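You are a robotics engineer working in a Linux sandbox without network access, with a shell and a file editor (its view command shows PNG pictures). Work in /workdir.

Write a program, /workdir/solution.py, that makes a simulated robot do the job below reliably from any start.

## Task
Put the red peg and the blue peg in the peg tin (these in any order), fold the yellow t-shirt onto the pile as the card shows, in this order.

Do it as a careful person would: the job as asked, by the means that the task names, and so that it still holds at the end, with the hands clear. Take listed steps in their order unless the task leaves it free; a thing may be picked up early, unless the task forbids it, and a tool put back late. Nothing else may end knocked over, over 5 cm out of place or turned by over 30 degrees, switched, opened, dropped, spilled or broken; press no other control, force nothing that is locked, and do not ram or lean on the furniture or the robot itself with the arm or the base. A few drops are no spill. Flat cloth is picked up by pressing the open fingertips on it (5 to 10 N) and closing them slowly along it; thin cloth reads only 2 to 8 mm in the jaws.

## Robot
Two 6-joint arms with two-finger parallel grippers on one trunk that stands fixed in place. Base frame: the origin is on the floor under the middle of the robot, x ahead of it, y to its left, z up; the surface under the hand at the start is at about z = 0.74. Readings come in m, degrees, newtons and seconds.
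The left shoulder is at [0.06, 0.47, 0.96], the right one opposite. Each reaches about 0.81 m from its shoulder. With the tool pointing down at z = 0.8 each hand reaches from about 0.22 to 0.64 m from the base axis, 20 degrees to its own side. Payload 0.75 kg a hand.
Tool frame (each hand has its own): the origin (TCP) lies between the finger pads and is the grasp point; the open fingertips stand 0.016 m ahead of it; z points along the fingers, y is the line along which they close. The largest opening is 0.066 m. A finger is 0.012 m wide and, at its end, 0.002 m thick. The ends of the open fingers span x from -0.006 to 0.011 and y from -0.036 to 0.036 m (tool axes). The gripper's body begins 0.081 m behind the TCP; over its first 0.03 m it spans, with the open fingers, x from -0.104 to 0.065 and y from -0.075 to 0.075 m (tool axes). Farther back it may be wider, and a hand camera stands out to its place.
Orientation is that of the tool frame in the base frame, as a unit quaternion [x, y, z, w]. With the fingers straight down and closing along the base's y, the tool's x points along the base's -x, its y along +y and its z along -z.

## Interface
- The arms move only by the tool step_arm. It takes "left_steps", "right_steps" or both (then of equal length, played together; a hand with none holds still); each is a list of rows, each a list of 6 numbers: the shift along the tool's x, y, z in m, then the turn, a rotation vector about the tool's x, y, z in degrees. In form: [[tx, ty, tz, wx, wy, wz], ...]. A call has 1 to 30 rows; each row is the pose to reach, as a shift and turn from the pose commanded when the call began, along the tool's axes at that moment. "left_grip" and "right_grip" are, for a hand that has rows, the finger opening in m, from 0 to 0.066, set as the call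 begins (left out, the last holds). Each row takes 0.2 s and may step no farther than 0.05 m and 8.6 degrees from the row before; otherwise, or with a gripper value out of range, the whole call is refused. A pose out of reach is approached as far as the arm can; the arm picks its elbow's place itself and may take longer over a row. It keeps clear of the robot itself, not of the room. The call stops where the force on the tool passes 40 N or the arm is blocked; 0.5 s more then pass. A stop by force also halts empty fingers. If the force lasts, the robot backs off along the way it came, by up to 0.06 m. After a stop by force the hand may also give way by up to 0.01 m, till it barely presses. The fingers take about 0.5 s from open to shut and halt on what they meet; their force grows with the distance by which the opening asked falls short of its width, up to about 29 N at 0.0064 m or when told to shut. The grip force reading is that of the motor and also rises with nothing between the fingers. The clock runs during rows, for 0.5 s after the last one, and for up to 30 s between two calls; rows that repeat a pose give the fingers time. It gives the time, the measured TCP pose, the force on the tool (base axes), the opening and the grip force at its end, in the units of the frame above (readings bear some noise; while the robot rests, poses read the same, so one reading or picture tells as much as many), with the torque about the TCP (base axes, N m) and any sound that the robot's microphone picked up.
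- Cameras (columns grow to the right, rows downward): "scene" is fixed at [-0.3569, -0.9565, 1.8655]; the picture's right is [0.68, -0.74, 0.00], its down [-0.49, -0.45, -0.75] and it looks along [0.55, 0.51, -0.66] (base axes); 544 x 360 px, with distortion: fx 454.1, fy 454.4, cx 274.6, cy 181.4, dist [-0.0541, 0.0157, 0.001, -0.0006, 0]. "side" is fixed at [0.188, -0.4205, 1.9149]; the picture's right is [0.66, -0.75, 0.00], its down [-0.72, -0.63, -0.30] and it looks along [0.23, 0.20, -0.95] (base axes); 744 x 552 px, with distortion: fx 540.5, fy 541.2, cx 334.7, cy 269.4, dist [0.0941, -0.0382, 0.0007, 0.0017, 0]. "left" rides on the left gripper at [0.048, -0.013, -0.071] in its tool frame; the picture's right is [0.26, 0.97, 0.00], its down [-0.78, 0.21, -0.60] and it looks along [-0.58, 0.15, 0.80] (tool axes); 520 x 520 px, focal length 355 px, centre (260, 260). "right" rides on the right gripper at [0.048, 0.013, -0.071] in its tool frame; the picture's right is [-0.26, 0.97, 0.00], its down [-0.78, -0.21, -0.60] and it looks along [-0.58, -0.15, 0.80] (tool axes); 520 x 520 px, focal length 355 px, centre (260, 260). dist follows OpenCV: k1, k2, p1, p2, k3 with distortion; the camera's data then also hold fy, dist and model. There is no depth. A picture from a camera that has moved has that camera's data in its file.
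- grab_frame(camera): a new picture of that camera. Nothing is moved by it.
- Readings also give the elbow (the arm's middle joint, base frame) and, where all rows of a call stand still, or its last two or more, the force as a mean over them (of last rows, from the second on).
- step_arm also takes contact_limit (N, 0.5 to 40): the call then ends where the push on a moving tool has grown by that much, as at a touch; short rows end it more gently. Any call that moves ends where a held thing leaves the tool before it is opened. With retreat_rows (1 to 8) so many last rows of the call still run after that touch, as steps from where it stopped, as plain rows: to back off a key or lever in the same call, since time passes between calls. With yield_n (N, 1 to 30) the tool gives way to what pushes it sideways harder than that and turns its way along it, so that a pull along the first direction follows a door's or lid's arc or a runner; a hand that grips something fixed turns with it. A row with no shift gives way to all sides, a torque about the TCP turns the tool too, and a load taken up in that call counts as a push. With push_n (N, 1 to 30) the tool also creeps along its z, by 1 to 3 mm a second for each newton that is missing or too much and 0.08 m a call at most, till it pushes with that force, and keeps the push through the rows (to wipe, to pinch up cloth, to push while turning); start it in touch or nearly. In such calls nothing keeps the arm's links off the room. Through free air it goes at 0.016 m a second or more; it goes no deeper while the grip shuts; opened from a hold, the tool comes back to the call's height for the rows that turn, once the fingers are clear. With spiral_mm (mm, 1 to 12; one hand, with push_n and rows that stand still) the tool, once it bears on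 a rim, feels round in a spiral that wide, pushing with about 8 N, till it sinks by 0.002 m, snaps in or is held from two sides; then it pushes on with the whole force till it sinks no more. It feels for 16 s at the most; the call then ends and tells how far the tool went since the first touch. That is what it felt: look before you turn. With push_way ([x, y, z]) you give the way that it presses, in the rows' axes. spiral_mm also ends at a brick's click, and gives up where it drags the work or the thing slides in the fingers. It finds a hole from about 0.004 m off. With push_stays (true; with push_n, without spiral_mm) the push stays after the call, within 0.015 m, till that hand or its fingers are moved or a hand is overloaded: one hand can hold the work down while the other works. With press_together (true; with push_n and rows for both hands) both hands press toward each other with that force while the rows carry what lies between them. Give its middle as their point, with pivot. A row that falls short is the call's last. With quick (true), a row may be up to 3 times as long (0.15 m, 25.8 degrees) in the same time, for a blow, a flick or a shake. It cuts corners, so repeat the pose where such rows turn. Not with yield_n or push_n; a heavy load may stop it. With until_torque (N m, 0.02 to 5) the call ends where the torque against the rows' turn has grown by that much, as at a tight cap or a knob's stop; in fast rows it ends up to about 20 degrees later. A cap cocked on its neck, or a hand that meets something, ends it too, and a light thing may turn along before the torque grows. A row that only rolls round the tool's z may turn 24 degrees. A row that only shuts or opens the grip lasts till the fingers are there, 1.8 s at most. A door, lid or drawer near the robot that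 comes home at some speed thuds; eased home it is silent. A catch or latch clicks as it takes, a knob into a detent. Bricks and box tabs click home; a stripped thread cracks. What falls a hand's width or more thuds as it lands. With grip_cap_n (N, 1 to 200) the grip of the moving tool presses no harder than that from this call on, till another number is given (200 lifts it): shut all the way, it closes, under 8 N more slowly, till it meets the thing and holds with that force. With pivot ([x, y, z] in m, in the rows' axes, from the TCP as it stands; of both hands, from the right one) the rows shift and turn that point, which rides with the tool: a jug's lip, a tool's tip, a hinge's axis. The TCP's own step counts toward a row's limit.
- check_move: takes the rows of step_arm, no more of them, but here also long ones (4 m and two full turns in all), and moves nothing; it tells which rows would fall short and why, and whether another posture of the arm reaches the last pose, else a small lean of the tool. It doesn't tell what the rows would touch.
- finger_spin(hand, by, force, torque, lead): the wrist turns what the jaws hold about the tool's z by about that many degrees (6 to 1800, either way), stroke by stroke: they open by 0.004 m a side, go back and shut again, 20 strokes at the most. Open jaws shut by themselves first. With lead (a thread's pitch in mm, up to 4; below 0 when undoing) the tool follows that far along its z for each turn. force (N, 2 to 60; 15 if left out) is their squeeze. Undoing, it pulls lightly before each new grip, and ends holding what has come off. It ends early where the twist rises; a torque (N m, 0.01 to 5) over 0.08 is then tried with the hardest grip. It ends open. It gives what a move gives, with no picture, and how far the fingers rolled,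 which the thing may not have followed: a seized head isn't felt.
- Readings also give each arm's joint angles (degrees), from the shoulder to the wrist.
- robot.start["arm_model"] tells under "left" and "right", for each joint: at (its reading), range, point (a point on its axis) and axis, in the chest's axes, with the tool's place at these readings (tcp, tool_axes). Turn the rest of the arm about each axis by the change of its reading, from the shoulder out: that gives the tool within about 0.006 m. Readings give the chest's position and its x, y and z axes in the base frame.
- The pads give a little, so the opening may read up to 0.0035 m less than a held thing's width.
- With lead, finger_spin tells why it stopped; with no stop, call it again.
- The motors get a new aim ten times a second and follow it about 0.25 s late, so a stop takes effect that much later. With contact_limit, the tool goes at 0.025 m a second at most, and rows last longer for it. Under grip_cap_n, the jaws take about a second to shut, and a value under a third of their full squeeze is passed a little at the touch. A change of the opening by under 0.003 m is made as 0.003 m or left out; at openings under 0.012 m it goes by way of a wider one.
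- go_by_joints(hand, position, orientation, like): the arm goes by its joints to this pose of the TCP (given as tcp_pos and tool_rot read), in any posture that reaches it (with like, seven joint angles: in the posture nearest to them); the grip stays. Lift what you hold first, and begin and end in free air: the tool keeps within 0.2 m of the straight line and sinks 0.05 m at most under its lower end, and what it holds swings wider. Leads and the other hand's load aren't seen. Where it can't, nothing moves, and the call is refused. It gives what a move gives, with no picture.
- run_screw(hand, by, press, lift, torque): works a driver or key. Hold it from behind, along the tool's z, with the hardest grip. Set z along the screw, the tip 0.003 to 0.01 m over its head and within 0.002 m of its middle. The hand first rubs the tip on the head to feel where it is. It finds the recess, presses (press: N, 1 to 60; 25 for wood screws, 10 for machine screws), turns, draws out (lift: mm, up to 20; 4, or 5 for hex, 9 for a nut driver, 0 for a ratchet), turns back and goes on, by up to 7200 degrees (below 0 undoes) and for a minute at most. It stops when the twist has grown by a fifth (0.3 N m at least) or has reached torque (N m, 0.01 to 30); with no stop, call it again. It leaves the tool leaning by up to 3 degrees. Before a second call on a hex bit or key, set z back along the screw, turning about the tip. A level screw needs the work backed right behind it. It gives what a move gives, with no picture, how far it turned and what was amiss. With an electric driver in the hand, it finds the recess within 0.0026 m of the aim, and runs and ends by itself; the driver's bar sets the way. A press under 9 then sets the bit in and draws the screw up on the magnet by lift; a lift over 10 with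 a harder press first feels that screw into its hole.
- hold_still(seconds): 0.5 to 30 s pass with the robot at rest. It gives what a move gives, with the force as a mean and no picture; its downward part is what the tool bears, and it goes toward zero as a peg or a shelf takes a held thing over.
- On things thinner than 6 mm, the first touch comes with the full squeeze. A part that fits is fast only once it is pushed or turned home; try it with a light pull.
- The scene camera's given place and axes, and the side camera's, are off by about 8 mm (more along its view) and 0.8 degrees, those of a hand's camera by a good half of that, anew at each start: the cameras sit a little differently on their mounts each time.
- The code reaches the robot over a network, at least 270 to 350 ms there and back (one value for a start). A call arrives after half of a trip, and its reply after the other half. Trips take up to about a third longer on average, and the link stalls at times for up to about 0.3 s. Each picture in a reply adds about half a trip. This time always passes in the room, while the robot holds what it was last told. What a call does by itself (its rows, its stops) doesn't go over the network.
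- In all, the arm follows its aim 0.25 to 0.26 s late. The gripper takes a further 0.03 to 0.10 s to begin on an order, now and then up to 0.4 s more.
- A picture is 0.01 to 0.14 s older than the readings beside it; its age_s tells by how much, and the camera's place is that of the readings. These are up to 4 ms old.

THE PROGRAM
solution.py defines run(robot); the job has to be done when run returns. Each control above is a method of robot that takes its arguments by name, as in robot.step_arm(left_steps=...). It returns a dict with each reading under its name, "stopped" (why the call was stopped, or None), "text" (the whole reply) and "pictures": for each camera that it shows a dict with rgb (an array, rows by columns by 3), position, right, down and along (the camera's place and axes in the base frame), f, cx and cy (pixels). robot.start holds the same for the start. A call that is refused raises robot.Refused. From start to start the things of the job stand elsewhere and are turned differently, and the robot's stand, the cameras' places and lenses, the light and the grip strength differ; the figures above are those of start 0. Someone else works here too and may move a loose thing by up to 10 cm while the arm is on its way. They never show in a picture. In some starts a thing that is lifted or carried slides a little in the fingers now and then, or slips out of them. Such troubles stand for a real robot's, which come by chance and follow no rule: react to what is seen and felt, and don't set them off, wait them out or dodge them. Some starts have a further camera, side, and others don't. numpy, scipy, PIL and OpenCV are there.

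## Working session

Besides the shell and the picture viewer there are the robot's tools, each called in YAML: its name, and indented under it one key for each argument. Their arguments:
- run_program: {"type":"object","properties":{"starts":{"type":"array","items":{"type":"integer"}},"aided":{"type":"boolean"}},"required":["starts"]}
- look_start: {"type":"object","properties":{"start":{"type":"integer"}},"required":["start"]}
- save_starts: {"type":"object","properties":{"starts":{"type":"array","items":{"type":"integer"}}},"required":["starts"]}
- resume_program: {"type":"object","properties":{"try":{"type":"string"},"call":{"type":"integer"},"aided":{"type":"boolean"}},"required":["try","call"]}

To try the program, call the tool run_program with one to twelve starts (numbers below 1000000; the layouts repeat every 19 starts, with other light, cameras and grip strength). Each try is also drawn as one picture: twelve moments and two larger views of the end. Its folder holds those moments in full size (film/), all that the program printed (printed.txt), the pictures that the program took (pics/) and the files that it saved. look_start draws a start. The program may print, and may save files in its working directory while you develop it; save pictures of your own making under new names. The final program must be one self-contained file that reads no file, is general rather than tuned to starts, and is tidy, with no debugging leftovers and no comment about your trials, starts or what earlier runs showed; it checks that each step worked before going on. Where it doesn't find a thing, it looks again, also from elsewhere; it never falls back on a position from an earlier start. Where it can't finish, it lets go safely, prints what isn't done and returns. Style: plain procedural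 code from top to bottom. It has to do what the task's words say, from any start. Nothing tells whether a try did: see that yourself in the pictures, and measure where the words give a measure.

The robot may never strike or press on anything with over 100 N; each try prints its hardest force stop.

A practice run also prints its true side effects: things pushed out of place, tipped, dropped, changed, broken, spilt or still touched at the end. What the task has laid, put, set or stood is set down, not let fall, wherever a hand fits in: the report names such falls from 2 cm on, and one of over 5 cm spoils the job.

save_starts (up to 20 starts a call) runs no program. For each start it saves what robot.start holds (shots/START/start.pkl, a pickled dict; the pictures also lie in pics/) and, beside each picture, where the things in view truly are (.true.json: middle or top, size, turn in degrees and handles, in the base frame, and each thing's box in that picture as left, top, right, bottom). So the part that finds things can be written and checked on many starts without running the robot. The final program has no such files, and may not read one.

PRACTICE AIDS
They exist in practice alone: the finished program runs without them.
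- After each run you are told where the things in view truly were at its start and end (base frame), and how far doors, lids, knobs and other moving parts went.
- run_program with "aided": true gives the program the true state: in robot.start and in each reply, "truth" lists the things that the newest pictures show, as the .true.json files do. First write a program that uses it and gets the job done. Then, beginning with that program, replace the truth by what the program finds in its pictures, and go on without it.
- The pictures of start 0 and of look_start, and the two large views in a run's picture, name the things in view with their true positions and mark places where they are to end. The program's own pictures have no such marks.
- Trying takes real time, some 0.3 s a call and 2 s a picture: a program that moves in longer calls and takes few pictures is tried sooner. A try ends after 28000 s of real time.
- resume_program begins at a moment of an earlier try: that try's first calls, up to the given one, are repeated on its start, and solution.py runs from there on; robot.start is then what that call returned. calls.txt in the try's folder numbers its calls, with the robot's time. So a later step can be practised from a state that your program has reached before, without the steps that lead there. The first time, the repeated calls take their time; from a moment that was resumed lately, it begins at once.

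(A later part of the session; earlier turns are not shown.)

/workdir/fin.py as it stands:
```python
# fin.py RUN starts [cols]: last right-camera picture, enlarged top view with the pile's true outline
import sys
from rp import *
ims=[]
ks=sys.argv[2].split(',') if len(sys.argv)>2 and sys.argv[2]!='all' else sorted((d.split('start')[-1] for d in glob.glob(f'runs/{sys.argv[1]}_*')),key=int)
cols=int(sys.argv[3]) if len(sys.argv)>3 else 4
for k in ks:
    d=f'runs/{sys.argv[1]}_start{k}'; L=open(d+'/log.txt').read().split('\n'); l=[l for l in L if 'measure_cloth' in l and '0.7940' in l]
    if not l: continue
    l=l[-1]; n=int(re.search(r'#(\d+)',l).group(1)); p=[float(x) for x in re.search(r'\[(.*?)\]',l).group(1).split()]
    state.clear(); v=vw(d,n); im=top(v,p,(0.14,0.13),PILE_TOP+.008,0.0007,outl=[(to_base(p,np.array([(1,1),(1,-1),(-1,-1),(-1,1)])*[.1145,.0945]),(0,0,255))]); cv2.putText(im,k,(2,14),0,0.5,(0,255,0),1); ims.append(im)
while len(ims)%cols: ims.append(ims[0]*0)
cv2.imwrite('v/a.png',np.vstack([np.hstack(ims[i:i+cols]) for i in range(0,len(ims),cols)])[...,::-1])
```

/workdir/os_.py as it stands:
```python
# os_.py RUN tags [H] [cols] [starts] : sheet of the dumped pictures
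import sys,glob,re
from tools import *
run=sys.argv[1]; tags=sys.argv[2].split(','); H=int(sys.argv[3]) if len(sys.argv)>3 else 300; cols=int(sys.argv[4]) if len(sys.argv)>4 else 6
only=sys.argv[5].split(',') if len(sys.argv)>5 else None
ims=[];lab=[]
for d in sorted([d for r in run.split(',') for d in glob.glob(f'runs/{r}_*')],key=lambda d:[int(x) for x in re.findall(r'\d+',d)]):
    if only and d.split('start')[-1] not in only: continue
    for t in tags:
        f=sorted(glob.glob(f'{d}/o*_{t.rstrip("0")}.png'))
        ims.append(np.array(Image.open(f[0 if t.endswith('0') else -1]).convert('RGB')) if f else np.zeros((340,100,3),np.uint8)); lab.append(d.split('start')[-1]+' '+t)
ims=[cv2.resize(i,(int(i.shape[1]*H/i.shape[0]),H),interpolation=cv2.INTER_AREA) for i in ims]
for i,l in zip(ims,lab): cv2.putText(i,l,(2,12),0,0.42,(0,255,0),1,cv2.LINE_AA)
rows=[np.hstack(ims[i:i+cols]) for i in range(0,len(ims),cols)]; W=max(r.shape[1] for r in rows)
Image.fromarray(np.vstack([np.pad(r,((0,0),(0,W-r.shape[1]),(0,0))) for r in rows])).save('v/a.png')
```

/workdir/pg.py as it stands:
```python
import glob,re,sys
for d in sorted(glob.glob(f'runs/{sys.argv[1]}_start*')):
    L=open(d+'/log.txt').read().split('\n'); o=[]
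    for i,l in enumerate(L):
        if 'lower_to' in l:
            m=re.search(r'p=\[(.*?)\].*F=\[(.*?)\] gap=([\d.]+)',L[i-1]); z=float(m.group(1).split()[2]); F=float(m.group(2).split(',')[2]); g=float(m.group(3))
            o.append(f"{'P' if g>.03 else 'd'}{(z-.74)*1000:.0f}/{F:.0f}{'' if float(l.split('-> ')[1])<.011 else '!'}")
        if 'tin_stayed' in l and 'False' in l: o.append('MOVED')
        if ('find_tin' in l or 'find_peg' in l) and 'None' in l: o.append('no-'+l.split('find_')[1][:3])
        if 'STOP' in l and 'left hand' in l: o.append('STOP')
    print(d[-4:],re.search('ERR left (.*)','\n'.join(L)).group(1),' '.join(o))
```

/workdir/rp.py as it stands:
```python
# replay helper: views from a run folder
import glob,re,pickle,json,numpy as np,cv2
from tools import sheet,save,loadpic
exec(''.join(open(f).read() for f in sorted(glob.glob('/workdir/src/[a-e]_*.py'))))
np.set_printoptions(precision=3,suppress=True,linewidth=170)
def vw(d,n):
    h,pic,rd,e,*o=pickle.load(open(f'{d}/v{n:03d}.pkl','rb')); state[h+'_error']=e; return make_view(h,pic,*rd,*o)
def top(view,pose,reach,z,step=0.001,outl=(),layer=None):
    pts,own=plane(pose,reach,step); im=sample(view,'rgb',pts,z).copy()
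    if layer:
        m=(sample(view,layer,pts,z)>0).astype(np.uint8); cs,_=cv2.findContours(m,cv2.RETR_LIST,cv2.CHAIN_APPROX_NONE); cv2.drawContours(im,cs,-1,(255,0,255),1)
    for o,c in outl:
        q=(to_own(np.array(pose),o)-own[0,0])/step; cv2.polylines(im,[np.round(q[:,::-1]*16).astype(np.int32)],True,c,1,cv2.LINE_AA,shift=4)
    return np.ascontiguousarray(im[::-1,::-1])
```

run_program:
  starts: [1217,1218,1220,1223,1226,1229,1230,1232,1233,1234,1252,1253]

```text
start 1217: the program ran to its end; ended at 320 s after 201 calls; force stops 0; side effects: none; picture: runs/031_start1217/film.png
truly, at the start (base frame, m): red peg middle [0.322, 0.293, 0.748], turned -81.0 degrees; wash tin top [0.445, 0.22, 0.744], turned -90.0 degrees; blue peg middle [0.41, 0.106, 0.748], turned 21.0 degrees; yellow t-shirt middle [0.481, -0.13, 0.742], its own corners (two of the hem, then the upper outer ends) [[0.259, -0.308, 0.742], [0.241, 0.024, 0.742], [0.583, 0.128, 0.743], [0.609, -0.376, 0.743]], the middle of its top edge [0.684, -0.119, 0.742], 100% lying open; peg tin middle [0.445, 0.22, 0.757], turned -90.0 degrees
truly, at the end (base frame, m): red peg middle [0.425, 0.222, 0.752], turned -86.0 degrees; wash tin top [0.45, 0.22, 0.744], turned -86.0 degrees; blue peg middle [0.456, 0.22, 0.752], turned 93.0 degrees; yellow t-shirt middle [0.371, -0.506, 0.796], its own corners (two of the hem, then the upper outer ends) [[0.452, -0.471, 0.786], [0.44, -0.52, 0.789], [0.431, -0.465, 0.792], [0.408, -0.572, 0.796]], the middle of its top edge [0.492, -0.511, 0.783], 26% lying open; folded blue t-shirt middle [0.393, -0.515, 0.771], turned -94.0 degrees; folded green t-shirt middle [0.402, -0.515, 0.75], turned -97.0 degrees; peg tin middle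 [0.45, 0.22, 0.757], turned -86.0 degrees
Done.

start 1218: the program ran to its end; ended at 297 s after 192 calls; force stops 0; side effects: none; picture: runs/031_start1218/film.png
truly, at the start (base frame, m): red peg middle [0.291, 0.068, 0.748], turned -33.0 degrees; wash tin top [0.445, 0.12, 0.744], turned -90.0 degrees; blue peg middle [0.454, 0.281, 0.748], turned 5.0 degrees; yellow t-shirt middle [0.481, -0.23, 0.742], its own corners (two of the hem, then the upper outer ends) [[0.259, -0.408, 0.742], [0.241, -0.076, 0.742], [0.583, 0.028, 0.743], [0.609, -0.476, 0.743]], the middle of its top edge [0.684, -0.219, 0.742], 100% lying open; peg tin middle [0.445, 0.12, 0.757], turned -90.0 degrees
truly, at the end (base frame, m): red peg middle [0.42, 0.125, 0.752], turned -88.0 degrees; wash tin top [0.444, 0.122, 0.744], turned -88.0 degrees; blue peg middle [0.45, 0.119, 0.752], turned 92.0 degrees; yellow t-shirt middle [0.37, -0.642, 0.796], its own corners (two of the hem, then the upper outer ends) [[0.429, -0.669, 0.79], [0.446, -0.646, 0.797], [0.438, -0.613, 0.792], [0.419, -0.695, 0.798]], the middle of its top edge [0.491, -0.634, 0.783], 27% lying open; folded blue t-shirt middle [0.379, -0.637, 0.771], turned -93.0 degrees; folded green t-shirt middle [0.389, -0.637, 0.75], turned -96.0 degrees; peg tin middle [0.444, 0.122, 0.757], turned -88.0 degrees
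Done.

start 1220: the program ran to its end; ended at 322 s after 194 calls; force stops 0; side effects: none; picture: runs/031_start1220/film.png
truly, at the start (base frame, m): red peg middle [0.369, 0.033, 0.748], turned -163.0 degrees; wash tin top [0.418, 0.176, 0.744], turned -157.0 degrees; blue peg middle [0.268, 0.247, 0.748], turned 170.0 degrees; yellow t-shirt middle [0.481, -0.23, 0.742], its own corners (two of the hem, then the upper outer ends) [[0.259, -0.408, 0.742], [0.241, -0.076, 0.742], [0.583, 0.028, 0.743], [0.609, -0.476, 0.743]], the middle of its top edge [0.684, -0.219, 0.742], 100% lying open; peg tin middle [0.418, 0.176, 0.757], turned -157.0 degrees
truly, at the end (base frame, m): red peg middle [0.413, 0.189, 0.752], turned -156.0 degrees; wash tin top [0.421, 0.166, 0.744], turned -156.0 degrees; blue peg middle [0.422, 0.162, 0.752], turned -157.0 degrees; yellow t-shirt middle [0.447, -0.643, 0.795], its own corners (two of the hem, then the upper outer ends) [[0.546, -0.596, 0.787], [0.512, -0.662, 0.79], [0.506, -0.596, 0.791], [0.482, -0.704, 0.799]], the middle of its top edge [0.567, -0.661, 0.778], 27% lying open; folded blue t-shirt middle [0.448, -0.641, 0.771], turned -98.0 degrees; folded green t-shirt middle [0.458, -0.644, 0.75], turned -101.0 degrees; peg tin middle [0.421, 0.166, 0.757], turned -156.0 degrees
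Done.

start 1223: the program ran to its end; ended at 336 s after 195 calls; force stops 0; side effects: none; picture: runs/031_start1223/film.png
truly, at the start (base frame, m): red peg middle [0.352, 0.227, 0.748], turned -32.0 degrees; wash tin top [0.445, 0.12, 0.744], turned -90.0 degrees; blue peg middle [0.298, 0.072, 0.748], turned -154.0 degrees; yellow t-shirt middle [0.481, -0.23, 0.742], its own corners (two of the hem, then the upper outer ends) [[0.259, -0.408, 0.742], [0.241, -0.076, 0.742], [0.583, 0.028, 0.743], [0.609, -0.476, 0.743]], the middle of its top edge [0.684, -0.219, 0.742], 100% lying open; peg tin middle [0.445, 0.12, 0.757], turned -90.0 degrees
truly, at the end (base frame, m): red peg middle [0.424, 0.122, 0.752], turned -90.0 degrees; wash tin top [0.447, 0.121, 0.744], turned -88.0 degrees; blue peg middle [0.454, 0.118, 0.752], turned -89.0 degrees; yellow t-shirt middle [0.436, -0.645, 0.795], its own corners (two of the hem, then the upper outer ends) [[0.511, -0.606, 0.787], [0.508, -0.64, 0.789], [0.47, -0.577, 0.794], [0.499, -0.676, 0.797]], the middle of its top edge [0.553, -0.606, 0.783], 28% lying open; folded blue t-shirt middle [0.446, -0.647, 0.771], turned -76.0 degrees; folded green t-shirt middle [0.456, -0.634, 0.75], turned -78.0 degrees; peg tin middle [0.447, 0.121, 0.757], turned -88.0 degrees
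Done.

start 1226: the program ran to its end; ended at 311 s after 191 calls; force stops 0; side effects: none; picture: runs/031_start1226/film.png
truly, at the start (base frame, m): red peg middle [0.363, 0.332, 0.748], turned -107.0 degrees; wash tin top [0.445, 0.17, 0.744], turned -90.0 degrees; blue peg middle [0.348, 0.129, 0.748], turned -96.0 degrees; yellow t-shirt middle [0.481, -0.18, 0.742], its own corners (two of the hem, then the upper outer ends) [[0.259, -0.358, 0.742], [0.241, -0.026, 0.742], [0.583, 0.078, 0.743], [0.609, -0.426, 0.743]], the middle of its top edge [0.684, -0.169, 0.742], 100% lying open; peg tin middle [0.445, 0.17, 0.757], turned -90.0 degrees
truly, at the end (base frame, m): red peg middle [0.455, 0.173, 0.752], turned -94.0 degrees; wash tin top [0.436, 0.174, 0.744], turned -91.0 degrees; blue peg middle [0.426, 0.176, 0.752], turned -93.0 degrees; yellow t-shirt middle [0.475, -0.612, 0.795], its own corners (two of the hem, then the upper outer ends) [[0.541, -0.548, 0.791], [0.548, -0.602, 0.79], [0.517, -0.554, 0.8], [0.538, -0.659, 0.798]], the middle of its top edge [0.595, -0.593, 0.782], 27% lying open; folded blue t-shirt middle [0.481, -0.613, 0.771], turned -77.0 degrees; folded green t-shirt middle [0.491, -0.6, 0.75], turned -79.0 degrees; folding card middle [0.792, -0.504, 0.873], turned -92.0 degrees; peg tin middle [0.436, 0.174, 0.757], turned -91.0 degrees
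Done.

start 1229: the program ran to its end; ended at 318 s after 197 calls; force stops 0; side effects: none; picture: runs/031_start1229/film.png
truly, at the start (base frame, m): red peg middle [0.308, 0.075, 0.748], turned 177.0 degrees; wash tin top [0.445, 0.07, 0.744], turned -90.0 degrees; blue peg middle [0.368, -0.081, 0.748], turned -5.0 degrees; yellow t-shirt middle [0.481, -0.28, 0.742], its own corners (two of the hem, then the upper outer ends) [[0.259, -0.458, 0.742], [0.241, -0.126, 0.742], [0.583, -0.022, 0.743], [0.609, -0.526, 0.743]], the middle of its top edge [0.684, -0.269, 0.742], 100% lying open; peg tin middle [0.445, 0.07, 0.757], turned -90.0 degrees
truly, at the end (base frame, m): red peg middle [0.459, 0.078, 0.752], turned 95.0 degrees; wash tin top [0.44, 0.072, 0.744], turned -87.0 degrees; blue peg middle [0.43, 0.071, 0.752], turned -89.0 degrees; yellow t-shirt middle [0.477, -0.707, 0.796], its own corners (two of the hem, then the upper outer ends) [[0.56, -0.695, 0.788], [0.555, -0.693, 0.794], [0.503, -0.641, 0.789], [0.535, -0.711, 0.798]], the middle of its top edge [0.585, -0.657, 0.782], 28% lying open; folded blue t-shirt middle [0.48, -0.703, 0.771], turned -70.0 degrees; folded green t-shirt middle [0.488, -0.694, 0.75], turned -73.0 degrees; folding card middle [0.828, -0.569, 0.873], turned -90.0 degrees
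Done.

start 1230: the program ran to its end; ended at 310 s after 196 calls; force stops 0; side effects: none; picture: runs/031_start1230/film.png
truly, at the start (base frame, m): red peg middle [0.376, 0.231, 0.748], turned 10.0 degrees; wash tin top [0.445, 0.12, 0.744], turned -90.0 degrees; blue peg middle [0.341, 0.0, 0.748], turned -35.0 degrees; yellow t-shirt middle [0.481, -0.23, 0.742], its own corners (two of the hem, then the upper outer ends) [[0.259, -0.408, 0.742], [0.241, -0.076, 0.742], [0.583, 0.028, 0.743], [0.609, -0.476, 0.743]], the middle of its top edge [0.684, -0.219, 0.742], 100% lying open; peg tin middle [0.445, 0.12, 0.757], turned -90.0 degrees; folding card middle [0.834, -0.386, 0.873], turned -98.0 degrees
truly, at the end (base frame, m): red peg middle [0.425, 0.117, 0.752], turned 91.0 degrees; wash tin top [0.448, 0.121, 0.744], turned -90.0 degrees; blue peg middle [0.454, 0.125, 0.752], turned -89.0 degrees; yellow t-shirt middle [0.405, -0.661, 0.795], its own corners (two of the hem, then the upper outer ends) [[0.477, -0.687, 0.789], [0.476, -0.654, 0.794], [0.464, -0.62, 0.789], [0.465, -0.704, 0.802]], the middle of its top edge [0.522, -0.627, 0.783], 27% lying open; folded blue t-shirt middle [0.411, -0.657, 0.771], turned -80.0 degrees; folded green t-shirt middle [0.422, -0.645, 0.75], turned -82.0 degrees; peg tin middle [0.448, 0.121, 0.757], turned -90.0 degrees
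Done.

start 1232: the program ran to its end; ended at 306 s after 192 calls; force stops 0; side effects: none; picture: runs/031_start1232/film.png
truly, at the start (base frame, m): red peg middle [0.377, 0.029, 0.748], turned 54.0 degrees; wash tin top [0.346, 0.244, 0.744], turned -176.0 degrees; blue peg middle [0.294, 0.116, 0.748], turned 57.0 degrees; yellow t-shirt middle [0.481, -0.23, 0.742], its own corners (two of the hem, then the upper outer ends) [[0.259, -0.408, 0.742], [0.241, -0.076, 0.742], [0.583, 0.028, 0.743], [0.609, -0.476, 0.743]], the middle of its top edge [0.684, -0.219, 0.742], 100% lying open; peg tin middle [0.346, 0.244, 0.757], turned -176.0 degrees
truly, at the end (base frame, m): red peg middle [0.346, 0.266, 0.752], turned 7.0 degrees; wash tin top [0.346, 0.245, 0.744], turned -173.0 degrees; blue peg middle [0.351, 0.236, 0.752], turned 6.0 degrees; yellow t-shirt middle [0.463, -0.641, 0.796], its own corners (two of the hem, then the upper outer ends) [[0.524, -0.681, 0.789], [0.539, -0.668, 0.796], [0.524, -0.612, 0.797], [0.507, -0.677, 0.804]], the middle of its top edge [0.582, -0.64, 0.783], 28% lying open; peg tin middle [0.346, 0.245, 0.757], turned -173.0 degrees; folded blue t-shirt middle [0.473, -0.632, 0.771], turned -93.0 degrees; folded green t-shirt middle [0.483, -0.632, 0.75], turned -96.0 degrees
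Done.

start 1233: the program ran to its end; ended at 309 s after 191 calls; force stops 1, the hardest at 40 N; side effects: none; picture: runs/031_start1233/film.png
truly, at the start (base frame, m): red peg middle [0.328, 0.06, 0.748], turned -82.0 degrees; wash tin top [0.495, 0.12, 0.744], turned -90.0 degrees; blue peg middle [0.392, 0.129, 0.748], turned 123.0 degrees; yellow t-shirt middle [0.531, -0.23, 0.742], its own corners (two of the hem, then the upper outer ends) [[0.309, -0.408, 0.742], [0.291, -0.076, 0.742], [0.633, 0.028, 0.743], [0.659, -0.476, 0.743]], the middle of its top edge [0.734, -0.219, 0.742], 100% lying open; peg tin middle [0.495, 0.12, 0.757], turned -90.0 degrees
truly, at the end (base frame, m): red peg middle [0.506, 0.123, 0.752], turned -90.0 degrees; wash tin top [0.484, 0.121, 0.744], turned -88.0 degrees; blue peg middle [0.475, 0.128, 0.752], turned 89.0 degrees; yellow t-shirt middle [0.455, -0.617, 0.797], its own corners (two of the hem, then the upper outer ends) [[0.538, -0.629, 0.793], [0.548, -0.616, 0.796], [0.481, -0.545, 0.784], [0.504, -0.629, 0.802]], the middle of its top edge [0.557, -0.569, 0.785], 27% lying open; folded blue t-shirt middle [0.455, -0.606, 0.771], turned -76.0 degrees; folded green t-shirt middle [0.465, -0.594, 0.75], turned -78.0 degrees
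Done.

start 1234: the program ran to its end; ended at 325 s after 195 calls; force stops 0; side effects: none; picture: runs/031_start1234/film.png
truly, at the start (base frame, m): red peg middle [0.461, 0.207, 0.748], turned 179.0 degrees; wash tin top [0.545, 0.07, 0.744], turned -90.0 degrees; blue peg middle [0.437, 0.077, 0.748], turned 42.0 degrees; yellow t-shirt middle [0.581, -0.28, 0.742], its own corners (two of the hem, then the upper outer ends) [[0.359, -0.458, 0.742], [0.341, -0.126, 0.742], [0.683, -0.022, 0.743], [0.709, -0.526, 0.743]], the middle of its top edge [0.784, -0.269, 0.742], 100% lying open; peg tin middle [0.545, 0.07, 0.757], turned -90.0 degrees
truly, at the end (base frame, m): red peg middle [0.524, 0.073, 0.752], turned -89.0 degrees; wash tin top [0.538, 0.073, 0.744], turned -88.0 degrees; blue peg middle [0.552, 0.072, 0.752], turned 88.0 degrees; yellow t-shirt middle [0.518, -0.7, 0.795], its own corners (two of the hem, then the upper outer ends) [[0.607, -0.697, 0.787], [0.603, -0.673, 0.794], [0.543, -0.64, 0.792], [0.579, -0.709, 0.797]], the middle of its top edge [0.607, -0.625, 0.783], 26% lying open; folded blue t-shirt middle [0.508, -0.669, 0.771], turned -61.0 degrees; folded green t-shirt middle [0.515, -0.665, 0.75], turned -64.0 degrees
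Not done: the folded t-shirt does not lie square on the pile.

start 1252: the program ran to its end; ended at 334 s after 203 calls; force stops 0; side effects: none; picture: runs/031_start1252/film.png
truly, at the start (base frame, m): red peg middle [0.328, 0.06, 0.748], turned -82.0 degrees; wash tin top [0.495, 0.12, 0.744], turned -90.0 degrees; blue peg middle [0.392, 0.129, 0.748], turned 123.0 degrees; yellow t-shirt middle [0.531, -0.229, 0.742], its own corners (two of the hem, then the upper outer ends) [[0.309, -0.408, 0.742], [0.291, -0.075, 0.742], [0.633, 0.029, 0.743], [0.659, -0.475, 0.743]], the middle of its top edge [0.734, -0.219, 0.742], 100% lying open; peg tin middle [0.495, 0.12, 0.757], turned -90.0 degrees
truly, at the end (base frame, m): red peg middle [0.489, 0.127, 0.752], turned -87.0 degrees; wash tin top [0.494, 0.125, 0.744], turned -93.0 degrees; blue peg middle [0.484, 0.132, 0.768], turned 87.0 degrees; yellow t-shirt middle [0.461, -0.631, 0.795], its own corners (two of the hem, then the upper outer ends) [[0.526, -0.645, 0.79], [0.536, -0.626, 0.791], [0.51, -0.576, 0.795], [0.528, -0.662, 0.799]], the middle of its top edge [0.573, -0.589, 0.778], 28% lying open; folded blue t-shirt middle [0.455, -0.606, 0.771], turned -76.0 degrees; folded green t-shirt middle [0.465, -0.594, 0.75], turned -78.0 degrees
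Done.

start 1253: the program ran to its end; ended at 305 s after 185 calls; force stops 0; side effects: none; picture: runs/031_start1253/film.png
truly, at the start (base frame, m): red peg middle [0.46, 0.207, 0.748], turned 180.0 degrees; wash tin top [0.545, 0.07, 0.744], turned -90.0 degrees; blue peg middle [0.437, 0.078, 0.748], turned 42.0 degrees; yellow t-shirt middle [0.581, -0.279, 0.742], its own corners (two of the hem, then the upper outer ends) [[0.359, -0.458, 0.742], [0.341, -0.125, 0.742], [0.683, -0.021, 0.743], [0.709, -0.525, 0.743]], the middle of its top edge [0.784, -0.269, 0.742], 100% lying open; peg tin middle [0.545, 0.07, 0.757], turned -90.0 degrees
truly, at the end (base frame, m): red peg middle [0.525, 0.065, 0.752], turned -89.0 degrees; wash tin top [0.537, 0.074, 0.744], turned -87.0 degrees; blue peg middle [0.552, 0.071, 0.752], turned 87.0 degrees; yellow t-shirt middle [0.514, -0.683, 0.795], its own corners (two of the hem, then the upper outer ends) [[0.586, -0.664, 0.79], [0.584, -0.659, 0.795], [0.549, -0.617, 0.792], [0.575, -0.666, 0.798]], the middle of its top edge [0.606, -0.608, 0.783], 28% lying open; folded blue t-shirt middle [0.509, -0.669, 0.771], turned -61.0 degrees; folded green t-shirt middle [0.515, -0.665, 0.75], turned -64.0 degrees
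Done.
```

```bash
cd /workdir; python3 t34.py 031 | cut -c1-170; grep -H -E "draw_back|askew|FINAL" runs/031_*/log.txt | cut -c6-150; python3 fin.py 031 all 4
```

```text
1 031 1217 ga1 t0 s18 pileyaw   -6 pk [ -4 269]   2.2 sz [240 169] pinch u  10 gap  9.7 end u  10 => [-8.  9.] yaw 1.0 [227. 172.] 0.86
2 031 1218 ga1 t0 s18 pileyaw   -3 pk [ -1 269]  -0.5 sz [239 158] pinch u  12 gap  8.4 end u  11 => [ 1. -0.] yaw 1.5 [225. 173.] 0.84
4 031 1220 ga1 t0 s18 pileyaw   -8 pk [  3 267]  -0.1 sz [229 165] pinch u   9 gap  7.7 end u  10 => [ 7. -3.] yaw -3.5 [219. 180.] 0.845
7 031 1223 ga1 t0 s18 pileyaw   15 pk [ -1 270]   0.2 sz [239 160] pinch u  13 gap  8.4 end u  14 => [1. 7.] yaw -1.0 [226. 182.] 0.841
10 031 1226 ga1 t0 s18 pileyaw   14 pk [ -2 269]   0.2 sz [236 174] pinch u  11 gap  7.8 end u  11 => [ 5. -0.] yaw -4.0 [224. 177.] 0.881
13 031 1229 ga1 t0 s6  pileyaw   20 pk [  4 269]  -3.5 sz [230 164] pinch u   4 gap  6.8 end u  10 => [ 7. -1.] yaw 0.5 [217. 188.] 0.93
14 031 1230 ga1 t0 s18 pileyaw   11 pk [ -2 270]   1.0 sz [235 158] pinch u  11 gap 10.4 end u  13 => [4. 2.] yaw -3.0 [221. 181.] 0.818
16 031 1232 ga1 t0 s18 pileyaw   -3 pk [  0 275]  -0.7 sz [231 164] pinch u  11 gap  9.0 end u  10 => [ 1. -5.] yaw -2.5 [220. 182.] 0.843
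17 031 1233 ga0 t0 s18 pileyaw   15 pk [ 16 253]  -4.1 sz [221 166] pinch u   9 gap  8.3 end u  14 => [4. 0.] yaw 2.0 [211. 182.] 0.785
17 031 1252 ga0 t0 s18 pileyaw   15 pk [ 22 259]  -2.1 sz [235 173] pinch u  11 gap  8.1 end u  13 => [  6. -19.] yaw 1.0 [224. 180.] 0.827
18 031 1234 ga0 t3 s0  pileyaw   29 pk [ 79 226]  -5.2 sz [229 164] pinch u   4 gap 10.4 end u   8 => [  3. -22.] yaw 4.0 [223. 171.] 0.907
18 031 1253 ga0 t3 s0  pileyaw   29 pk [ 81 223]  -3.4 sz [233 169] pinch u   3 gap  8.7 end u   7 => [12. -4.] yaw 0.0 [218. 202.] 0.918
031_start1217/log.txt:FINAL [-8.  9.] 1.0 [227. 172.] 0.86
031_start1217/log.txt:319.2 #201 askew([ 0.386 -0.498 -4.502],[ 0.393 -0.508 -5.502]) -> 0.0108
031_start1217/log.txt:319.2 #201 askew([ 0.386 -0.498 -4.502],[ 0.393 -0.508 -5.502]) -> 0.0108
031_start1218/log.txt:FINAL [ 1. -0.] 1.5 [225. 173.] 0.84
031_start1218/log.txt:296.4 #192 askew([ 0.38  -0.641 -1.134],[ 0.379 -0.641 -2.634]) -> 0.0036
031_start1218/log.txt:296.4 #192 askew([ 0.38  -0.641 -1.134],[ 0.379 -0.641 -2.634]) -> 0.0036
031_start1220/log.txt:FINAL [ 7. -3.] -3.5 [219. 180.] 0.845
031_start1220/log.txt:321.8 #194 askew([  0.456  -0.651 -11.485],[ 0.449 -0.647 -7.985]) -> 0.0131
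031_start1220/log.txt:321.8 #194 askew([  0.456  -0.651 -11.485],[ 0.449 -0.647 -7.985]) -> 0.0131
031_start1223/log.txt:FINAL [1. 7.] -1.0 [226. 182.] 0.841
031_start1223/log.txt:335.1 #195 askew([ 0.445 -0.64  14.168],[ 0.446 -0.646 15.168]) -> 0.0086
031_start1223/log.txt:335.1 #195 askew([ 0.445 -0.64  14.168],[ 0.446 -0.646 15.168]) -> 0.0086
031_start1226/log.txt:FINAL [ 5. -0.] -4.0 [224. 177.] 0.881
031_start1226/log.txt:310.6 #191 askew([ 0.49  -0.614  9.523],[ 0.484 -0.615 13.523]) -> 0.0120
031_start1226/log.txt:310.6 #191 askew([ 0.49  -0.614  9.523],[ 0.484 -0.615 13.523]) -> 0.0120
031_start1229/log.txt:FINAL [ 7. -1.] 0.5 [217. 188.] 0.93
031_start1229/log.txt:317.4 #197 askew([ 0.487 -0.704 20.866],[ 0.48  -0.705 20.366]) -> 0.0074
031_start1229/log.txt:317.4 #197 askew([ 0.487 -0.704 20.866],[ 0.48  -0.705 20.366]) -> 0.0074
031_start1230/log.txt:FINAL [4. 2.] -3.0 [221. 181.] 0.818
031_start1230/log.txt:308.9 #196 askew([ 0.416 -0.655  7.693],[ 0.413 -0.658 10.693]) -> 0.0084
031_start1230/log.txt:308.9 #196 askew([ 0.416 -0.655  7.693],[ 0.413 -0.658 10.693]) -> 0.0084
031_start1232/log.txt:FINAL [ 1. -5.] -2.5 [220. 182.] 0.843
031_start1232/log.txt:305.6 #192 askew([ 0.474 -0.637 -5.049],[ 0.473 -0.633 -2.549]) -> 0.0095
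031_start1232/log.txt:305.6 #192 askew([ 0.474 -0.637 -5.049],[ 0.473 -0.633 -2.549]) -> 0.0095
031_start1233/log.txt:FINAL [4. 0.] 2.0 [211. 182.] 0.785
031_start1233/log.txt:308.8 #191 askew([ 0.46  -0.612 16.888],[ 0.456 -0.613 14.888]) -> 0.0073
031_start1233/log.txt:308.8 #191 askew([ 0.46  -0.612 16.888],[ 0.456 -0.613 14.888]) -> 0.0073
031_start1234/log.txt:FINAL [  3. -22.] 4.0 [223. 171.] 0.907
031_start1234/log.txt:322.2 #193 askew([ 0.526 -0.689 32.835],[ 0.513 -0.671 28.835]) -> 0.0299
031_start1234/log.txt:322.2 #193 draw_back([ 0.526 -0.689 32.835],0.2231,[ 0.513 -0.671 28.835]) -> None
031_start1234/log.txt:FINAL [  4. -22.] 3.5 [223. 171.] 0.905
031_start1234/log.txt:323.9 #195 askew([ 0.527 -0.688 32.335],[ 0.513 -0.671 28.835]) -> 0.0286
031_start1252/log.txt:FINAL [  6. -19.] 1.0 [224. 180.] 0.827
031_start1252/log.txt:331.3 #201 askew([ 0.467 -0.631 15.962],[ 0.457 -0.615 14.962]) -> 0.0205
031_start1252/log.txt:331.3 #201 draw_back([ 0.467 -0.631 15.962],0.2240,[ 0.457 -0.615 14.962]) -> None
031_start1252/log.txt:FINAL [  6. -18.] 1.0 [223. 180.] 0.93
031_start1252/log.txt:332.9 #203 askew([ 0.467 -0.631 15.962],[ 0.457 -0.615 14.962]) -> 0.0204
031_start1253/log.txt:FINAL [12. -4.] 0.0 [218. 202.] 0.918
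031_start1253/log.txt:304.1 #185 askew([ 0.526 -0.669 29.024],[ 0.513 -0.671 29.024]) -> 0.0122
031_start1253/log.txt:304.1 #185 askew([ 0.526 -0.669 29.024],[ 0.513 -0.671 29.024]) -> 0.0122
```

View /workdir/v/a.png

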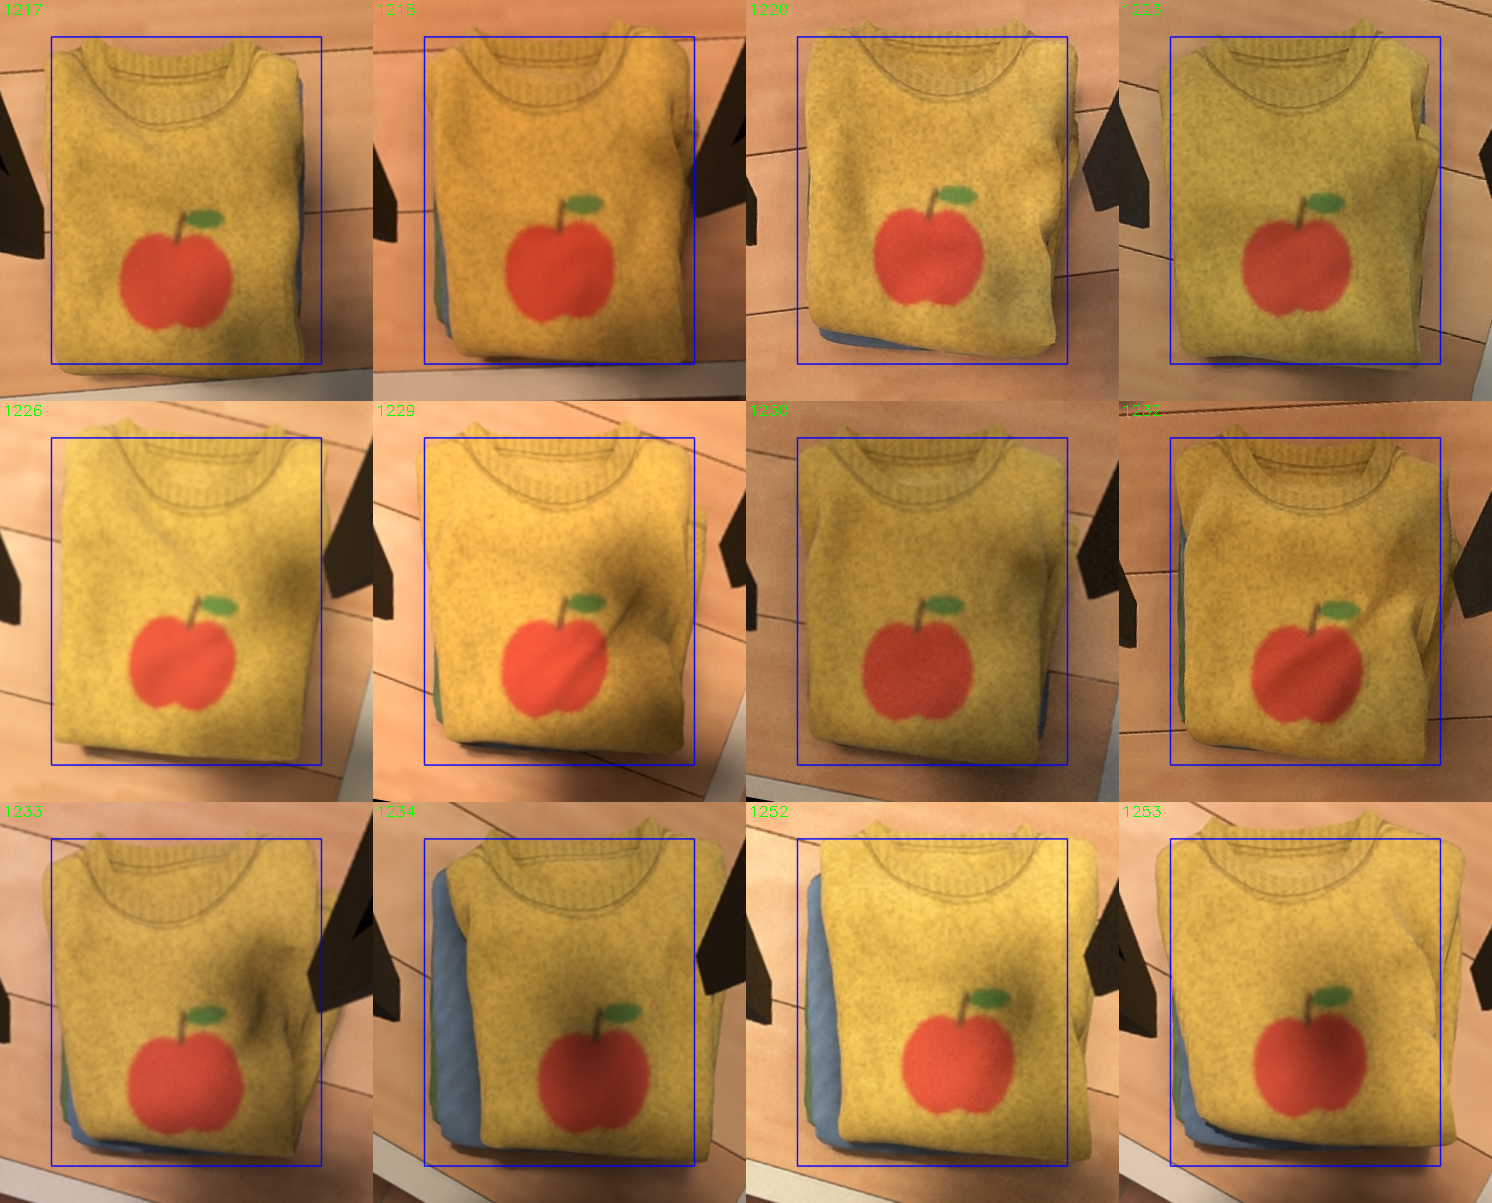

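```bash
cd /workdir; for k in 1234 1252 1233 1253 1218; do echo == $k; tail -22 runs/031_start$k/log.txt | grep -B17 -m1 TURN | cut -c1-150; done; grep -n -E "STOP" runs/031_start1233/log.txt | cut -c1-200
```

```text
== 1234
      mv t=304.3 #183 p=[ 0.4521 -0.3833  0.7827] d=[2 2 3] F=[1.6, 1.6, 2.7] gap=0.0657  
      mv t=305.8 #184 p=[ 0.4522 -0.3838  0.772 ] d=[3 4 7] F=[0.0, 3.3, 14.8] gap=0.0653  
305.8 #184 press([ 0.451 -0.386  0.767],#,5.5000) -> [-0.001 -0.002 -0.003]
      mv t=307.4 #185 p=[ 0.4516 -0.383   0.7694] d=[1 7 7] F=[-5.2, 1.2, 15.9] gap=0.05  
      mv t=308.5 #186 p=[ 0.4518 -0.3832  0.7667] d=[0 9 7] F=[-6.7, 2.0, 14.0] gap=0.0333  
      mv t=310.1 #187 p=[ 0.4546 -0.3879  0.7655] d=[2 7 8] F=[-5.3, 0.0, 15.1] gap=0.0216  
      mv t=311.5 #188 p=[ 0.459  -0.3926  0.7671] d=[ 5  5 12] F=[-7.4, -1.5, 21.9] gap=0.0104  
311.5 #188 pinch_edge([ 0.444 -0.369  0.741],[ 0.401 -0.916  0.   ],#,0.7000,(0.0500,0.0350,0.0220)) -> [ 0.457 -0.398  0.741]
      mv t=316.8 #189 p=[ 0.5434 -0.7096  0.8144] d=[ 0  5 -2] F=[-11.5, 5.4, 6.2] gap=0.0094  
      mv t=318.9 #190 p=[ 0.5661 -0.7511  0.8195] d=[ 1  5 -6] F=[-16.4, 8.6, 0.0] gap=0.0346  
      mv t=320.2 #191 p=[ 0.5656 -0.7507  0.8507] d=[  0   5 -25] F=[4.8, -2.4, -3.9] gap=0.0346  
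320.2 #191 turn_onto_pile([ 0.473 -0.435 23.624],0.1637,[ 0.513 -0.671 28.835]) -> True
TURN 3 0
== 1252
      mv t=312.7 #191 p=[ 0.4032 -0.285   0.7825] d=[1 3 3] F=[1.1, 1.7, 3.6] gap=0.0661  
      mv t=314.2 #192 p=[ 0.4029 -0.2861  0.7697] d=[1 4 5] F=[0.0, 1.5, 7.9] gap=0.0658  
314.2 #192 press([ 0.403 -0.288  0.767],#,5.5000) -> [-0.    -0.002 -0.002]
      mv t=315.8 #193 p=[ 0.4025 -0.2879  0.7668] d=[0 5 5] F=[1.1, 1.9, 7.3] gap=0.0496  
      mv t=317.5 #194 p=[ 0.4041 -0.2899  0.7644] d=[1 6 5] F=[1.1, 3.1, 7.8] gap=0.0345  
      mv t=319.1 #195 p=[ 0.4056 -0.293   0.7623] d=[2 5 5] F=[-0.2, 1.2, 7.6] gap=0.022  
      mv t=320.5 #196 p=[ 0.4073 -0.2948  0.7638] d=[3 6 9] F=[0.1, 1.2, 16.4] gap=0.0081  
320.5 #196 pinch_edge([ 0.399 -0.271  0.741],[ 0.223 -0.975  0.   ],#,0.7000,(0.0500,0.0350,0.0220)) -> [ 0.406 -0.302  0.741]
      mv t=325.8 #197 p=[ 0.4866 -0.674   0.8119] d=[-2  7 -3] F=[-11.2, 7.4, 1.5] gap=0.007  
      mv t=327.9 #198 p=[ 0.4982 -0.7199  0.8192] d=[-2  6 -6] F=[-12.0, 8.2, 1.5] gap=0.0348  
      mv t=329.2 #199 p=[ 0.4959 -0.7185  0.8524] d=[ -4   7 -23] F=[0.8, -1.2, -4.5] gap=0.0348  
329.2 #199 turn_onto_pile([ 0.411 -0.359 12.871],0.1728,[ 0.457 -0.615 14.962]) -> True
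TURN 0 18
== 1233
284.2 #177 find_pile(view) -> [ 0.456 -0.613 14.888]
      mv t=287.5 #178 p=[ 0.3995 -0.2877  0.8234] d=[1 3 2] F=[0.0, 0.3, 3.7] gap=0.0659  
287.5 #179 edge_offset(view,[ 0.397 -0.281  0.741],100.7942,0.7480) -> 0.0050
      mv t=289.1 #180 p=[ 0.3993 -0.2896  0.8001] d=[0 4 3] F=[1.3, 1.4, 3.8] gap=0.0659  
      mv t=290.4 #181 p=[ 0.3996 -0.2895  0.7811] d=[0 4 2] F=[1.4, 1.3, 3.7] gap=0.0659  
      mv t=291.9 #182 p=[ 0.4002 -0.2916  0.7693] d=[1 5 4] F=[-0.9, 2.4, 9.4] gap=0.0657  
291.9 #182 press([ 0.399 -0.294  0.767],#,5.5000) -> [-0.    -0.003 -0.002]
      mv t=293.4 #183 p=[ 0.4002 -0.2931  0.7668] d=[0 6 5] F=[0.3, 3.1, 8.7] gap=0.0496  
      mv t=295.0 #184 p=[ 0.4018 -0.2996  0.7638] d=[1 3 4] F=[0.2, 0.8, 9.8] gap=0.0344  
      mv t=296.7 #185 p=[ 0.4022 -0.3005  0.7621] d=[1 4 5] F=[2.2, 2.2, 6.7] gap=0.0227  
      mv t=298.1 #186 p=[ 0.4038 -0.3034  0.7625] d=[2 4 8] F=[0.0, 1.6, 15.5] gap=0.0083  
298.1 #186 pinch_edge([ 0.396 -0.276  0.741],[ 0.187 -0.982  0.   ],#,0.7000,(0.0500,0.0350,0.0220)) -> [ 0.402 -0.307  0.741]
      mv t=303.3 #187 p=[ 0.4855 -0.6689  0.8107] d=[-1  7 -5] F=[-9.4, 5.4, 2.9] gap=0.0069  
      mv t=305.4 #188 p=[ 0.4971 -0.7156  0.8188] d=[-1  6 -6] F=[-11.5, 7.7, 1.1] gap=0.0349  
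      mv t=306.7 #189 p=[ 0.4961 -0.7162  0.8562] d=[ -2   5 -19] F=[-0.7, 0.2, -4.5] gap=0.0349  
306.7 #189 turn_onto_pile([ 0.406 -0.364 10.794],0.1659,[ 0.456 -0.613 14.888]) -> True
TURN 0 18
== 1253
279.0 #171 find_pile(view) -> [ 0.513 -0.671 29.024]
      mv t=282.6 #172 p=[ 0.4441 -0.3688  0.8263] d=[1 1 5] F=[1.7, 0.7, 2.7] gap=0.066  
282.6 #173 edge_offset(view,[ 0.439 -0.361  0.741],115.6343,0.7480) -> -0.0140
      mv t=284.2 #174 p=[ 0.4516 -0.3896  0.8005] d=[-1  0  3] F=[-2.6, -0.9, 2.4] gap=0.066  
      mv t=285.4 #175 p=[ 0.4514 -0.3897  0.7818] d=[-1  0  2] F=[-2.5, -1.3, 3.3] gap=0.066  
      mv t=286.9 #176 p=[ 0.4515 -0.3892  0.7722] d=[-2  1  7] F=[-10.7, -2.3, 17.0] gap=0.0651  
286.9 #176 press([ 0.452 -0.39   0.767],#,5.5000) -> [ 0.001 -0.    -0.003]
      mv t=288.4 #177 p=[ 0.4514 -0.3874  0.7693] d=[-3  6  7] F=[-10.7, -0.2, 17.7] gap=0.0499  
      mv t=290.0 #178 p=[ 0.4516 -0.3872  0.7672] d=[-4  8  6] F=[-11.1, 1.5, 13.4] gap=0.0355  
      mv t=291.8 #179 p=[ 0.4564 -0.3935  0.7651] d=[0 4 6] F=[-6.6, 0.3, 9.7] gap=0.0211  
      mv t=293.7 #180 p=[ 0.4604 -0.3969  0.7658] d=[2 4 9] F=[-8.9, -1.5, 18.5] gap=0.0087  
293.7 #180 pinch_edge([ 0.446 -0.374  0.741],[ 0.433 -0.902  0.   ],#,0.7000,(0.0500,0.0350,0.0220)) -> [ 0.459 -0.402  0.741]
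      mv t=298.8 #181 p=[ 0.5431 -0.7103  0.8141] d=[-2  7 -2] F=[-11.5, 6.4, 2.6] gap=0.0079  
      mv t=300.8 #182 p=[ 0.5668 -0.7537  0.8214] d=[ 0  4 -5] F=[-16.6, 8.7, -0.6] gap=0.0348  
      mv t=302.1 #183 p=[ 0.5665 -0.7533  0.8544] d=[ -1   5 -22] F=[12.3, -6.8, -3.0] gap=0.0348  
302.1 #183 turn_onto_pile([ 0.476 -0.437 25.634],0.1687,[ 0.513 -0.671 29.024]) -> True
TURN 3 0
== 1218
272.5 #178 find_pile(view) -> [ 0.379 -0.641 -2.634]
      mv t=275.8 #179 p=[ 0.3976 -0.3019  0.8245] d=[-4  1  3] F=[1.0, 0.8, 3.5] gap=0.0658  
275.8 #180 edge_offset(view,[ 0.402 -0.293  0.741],86.8237,0.7480) -> 0.0060
      mv t=277.2 #181 p=[ 0.3985 -0.3024  0.8006] d=[-3  2  3] F=[1.1, 1.9, 2.5] gap=0.0658  
      mv t=278.4 #182 p=[ 0.3984 -0.303   0.7826] d=[-3  2  3] F=[-1.8, -0.4, 4.1] gap=0.0658  
      mv t=279.8 #183 p=[ 0.399  -0.3049  0.7681] d=[-5  1  3] F=[-10.9, -5.8, 10.0] gap=0.065  
279.8 #183 press([ 0.401 -0.305  0.767],#,5.5000) -> [ 0.002 -0.001 -0.002]
      mv t=281.3 #184 p=[ 0.4003 -0.3051  0.7654] d=[-3  4  3] F=[-3.5, -0.1, 9.9] gap=0.0496  
      mv t=282.3 #185 p=[ 0.4021 -0.3081  0.7628] d=[-1  4  3] F=[-0.8, 1.1, 7.7] gap=0.034  
      mv t=284.0 #186 p=[ 0.4048 -0.3119  0.7616] d=[2 3 4] F=[-3.1, -0.7, 12.9] gap=0.0144  
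      mv t=285.4 #187 p=[ 0.405  -0.3141  0.7623] d=[2 3 7] F=[3.1, 3.9, 16.1] gap=0.0084  
285.4 #187 pinch_edge([ 0.402 -0.287  0.741],[-0.055 -0.998  0.   ],#,0.7000,(0.0500,0.0350,0.0220)) -> [ 0.401 -0.319  0.741]
      mv t=290.6 #188 p=[ 0.3873 -0.6953  0.8115] d=[-2 11 -4] F=[-6.1, 5.7, 2.5] gap=0.0078  
      mv t=293.2 #189 p=[ 0.3865 -0.7458  0.8188] d=[-1  7 -6] F=[-6.6, 7.0, 0.8] gap=0.0348  
      mv t=294.4 #190 p=[ 0.3846 -0.7435  0.8568] d=[ -3   9 -18] F=[1.6, -0.3, -6.0] gap=0.0348  
294.4 #190 turn_onto_pile([ 0.39  -0.372 -3.176],0.1577,[ 0.379 -0.641 -2.634]) -> True
TURN 0 18
163:      mv t=222.4 #140 p=[ 0.3202 -0.242   0.758 ] d=[0 0 0] F=[1.1, 2.3, 1.6] gap=0.036 STOP stopped in row 1 (right hand): the force on the tool passed its limit at 40 N (the readings are from af
```

```bash
cd /workdir; grep -n -E "in_tin|carry_peg|lower_to|find_tin|find_peg" runs/031_start1252/log.txt | cut -c1-170; python3 pg.py 031; python3 os_.py 031 packet,final 260 8 1233,1234,1252,1253
```

```text
16:27.2 #16 find_tin(view,(0.4400,0.1200),0.3300) -> [ 0.498  0.121 89.226]
18:30.7 #18 find_tin(view,[ 0.498  0.121 89.226],0.1200) -> [ 0.498  0.122 91.216]
19:30.7 #18 in_tin(view,red,[  0.498   0.122 -88.784]) -> None
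20:30.7 #18 in_tin(view,blue,[  0.498   0.122 -88.784]) -> None
22:34.0 #20 find_peg(view,red,(0.4400,0.1200),(0.2500,0.3600)) -> [  0.331   0.065 277.331]
24:36.9 #22 find_peg(view,red,[  0.331   0.065 277.331],0.1500) -> [  0.331   0.06  280.944]
30:44.1 #27 lower_to([0.331 0.06  0.743],#) -> 0.0004
40:57.4 #36 lower_to([0.51  0.122 0.749],#,[0.51  0.122 0.749]) -> -0.0007
43:60.5 #38 carry_peg([  0.331   0.06  280.944],[  0.498   0.122 -88.784],0.0120) -> [0.505 0.125 0.818]
45:61.9 #40 find_tin(view,[  0.498   0.122 -88.784],0.1200) -> [ 0.507  0.124 87.41 ]
46:61.9 #40 in_tin(view,red,[  0.507   0.124 -92.59 ]) -> [0.022 0.004]
47:61.9 #40 in_tin(view,blue,[  0.507   0.124 -92.59 ]) -> None
49:64.9 #42 find_peg(view,blue,(0.4400,0.1200),(0.2500,0.3600)) -> [  0.396   0.13  123.559]
51:67.5 #44 find_peg(view,blue,[  0.396   0.13  123.559],0.1500) -> [  0.395   0.13  125.074]
57:74.2 #49 lower_to([0.395 0.13  0.743],#) -> 0.0010
67:87.3 #58 lower_to([0.486 0.125 0.749],#,[0.495 0.124 0.749]) -> 0.0134
76:98.2 #66 lower_to([0.483 0.125 0.749],#,[0.495 0.124 0.749]) -> 0.0136
79:101.4 #68 carry_peg([  0.395   0.13  125.074],[  0.507   0.124 -92.59 ],-0.0210) -> [0.486 0.127 0.82 ]
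81:103.1 #70 find_tin(view,[  0.507   0.124 -92.59 ],0.1200) -> [ 0.496  0.126 88.322]
82:103.1 #70 in_tin(view,red,[  0.496   0.126 -91.678]) -> [0.023 0.002]
83:103.1 #70 in_tin(view,blue,[  0.496   0.126 -91.678]) -> [-0.028 -0.012]
1217 [0.3511 1.0038 0.3621] P19/3 d25/4 P19/3 d25/6
1218 [-0.2298 -0.7439  2.4743] no-peg P18/4 d25/4 P18/4 d24/3
1220 [-3.466   2.1928 -4.0531] P18/4 d27/4 P19/4 d27/4
1223 [-2.2767  1.7534 -0.3322] P19/4 d25/2 no-peg P19/4 d25/4
1226 [ 0.7145 -1.2905 -1.1128] P18/4 d25/3 P19/4 d27/4
1229 [ 1.9031 -0.3911 -2.8242] P19/4 d25/5 no-peg P20/8 d32/4
1230 [-3.5674  1.6179  0.6966] P19/3 d25/3 no-peg P19/4 d25/4
1232 [ 0.5043  5.8699 -2.5303] P20/3 d24/6 P21/3 d28/6 STOP STOP
1233 [ 0.1143 -4.9865  6.2352] P18/6 d23/3 P20/3 d39/18! d26/4
1234 [-4.3016  1.1727  1.8151] P19/3 d32/4 STOP STOP P19/4 d31/2 STOP STOP
1252 [-0.2407 -3.864   5.8688] P19/3 d24/3 P20/3 d38/17! d39/19!
1253 [-4.4559  2.11    1.0147] no-peg P20/3 d33/4 STOP STOP STOP STOP P21/3 d34/3
```

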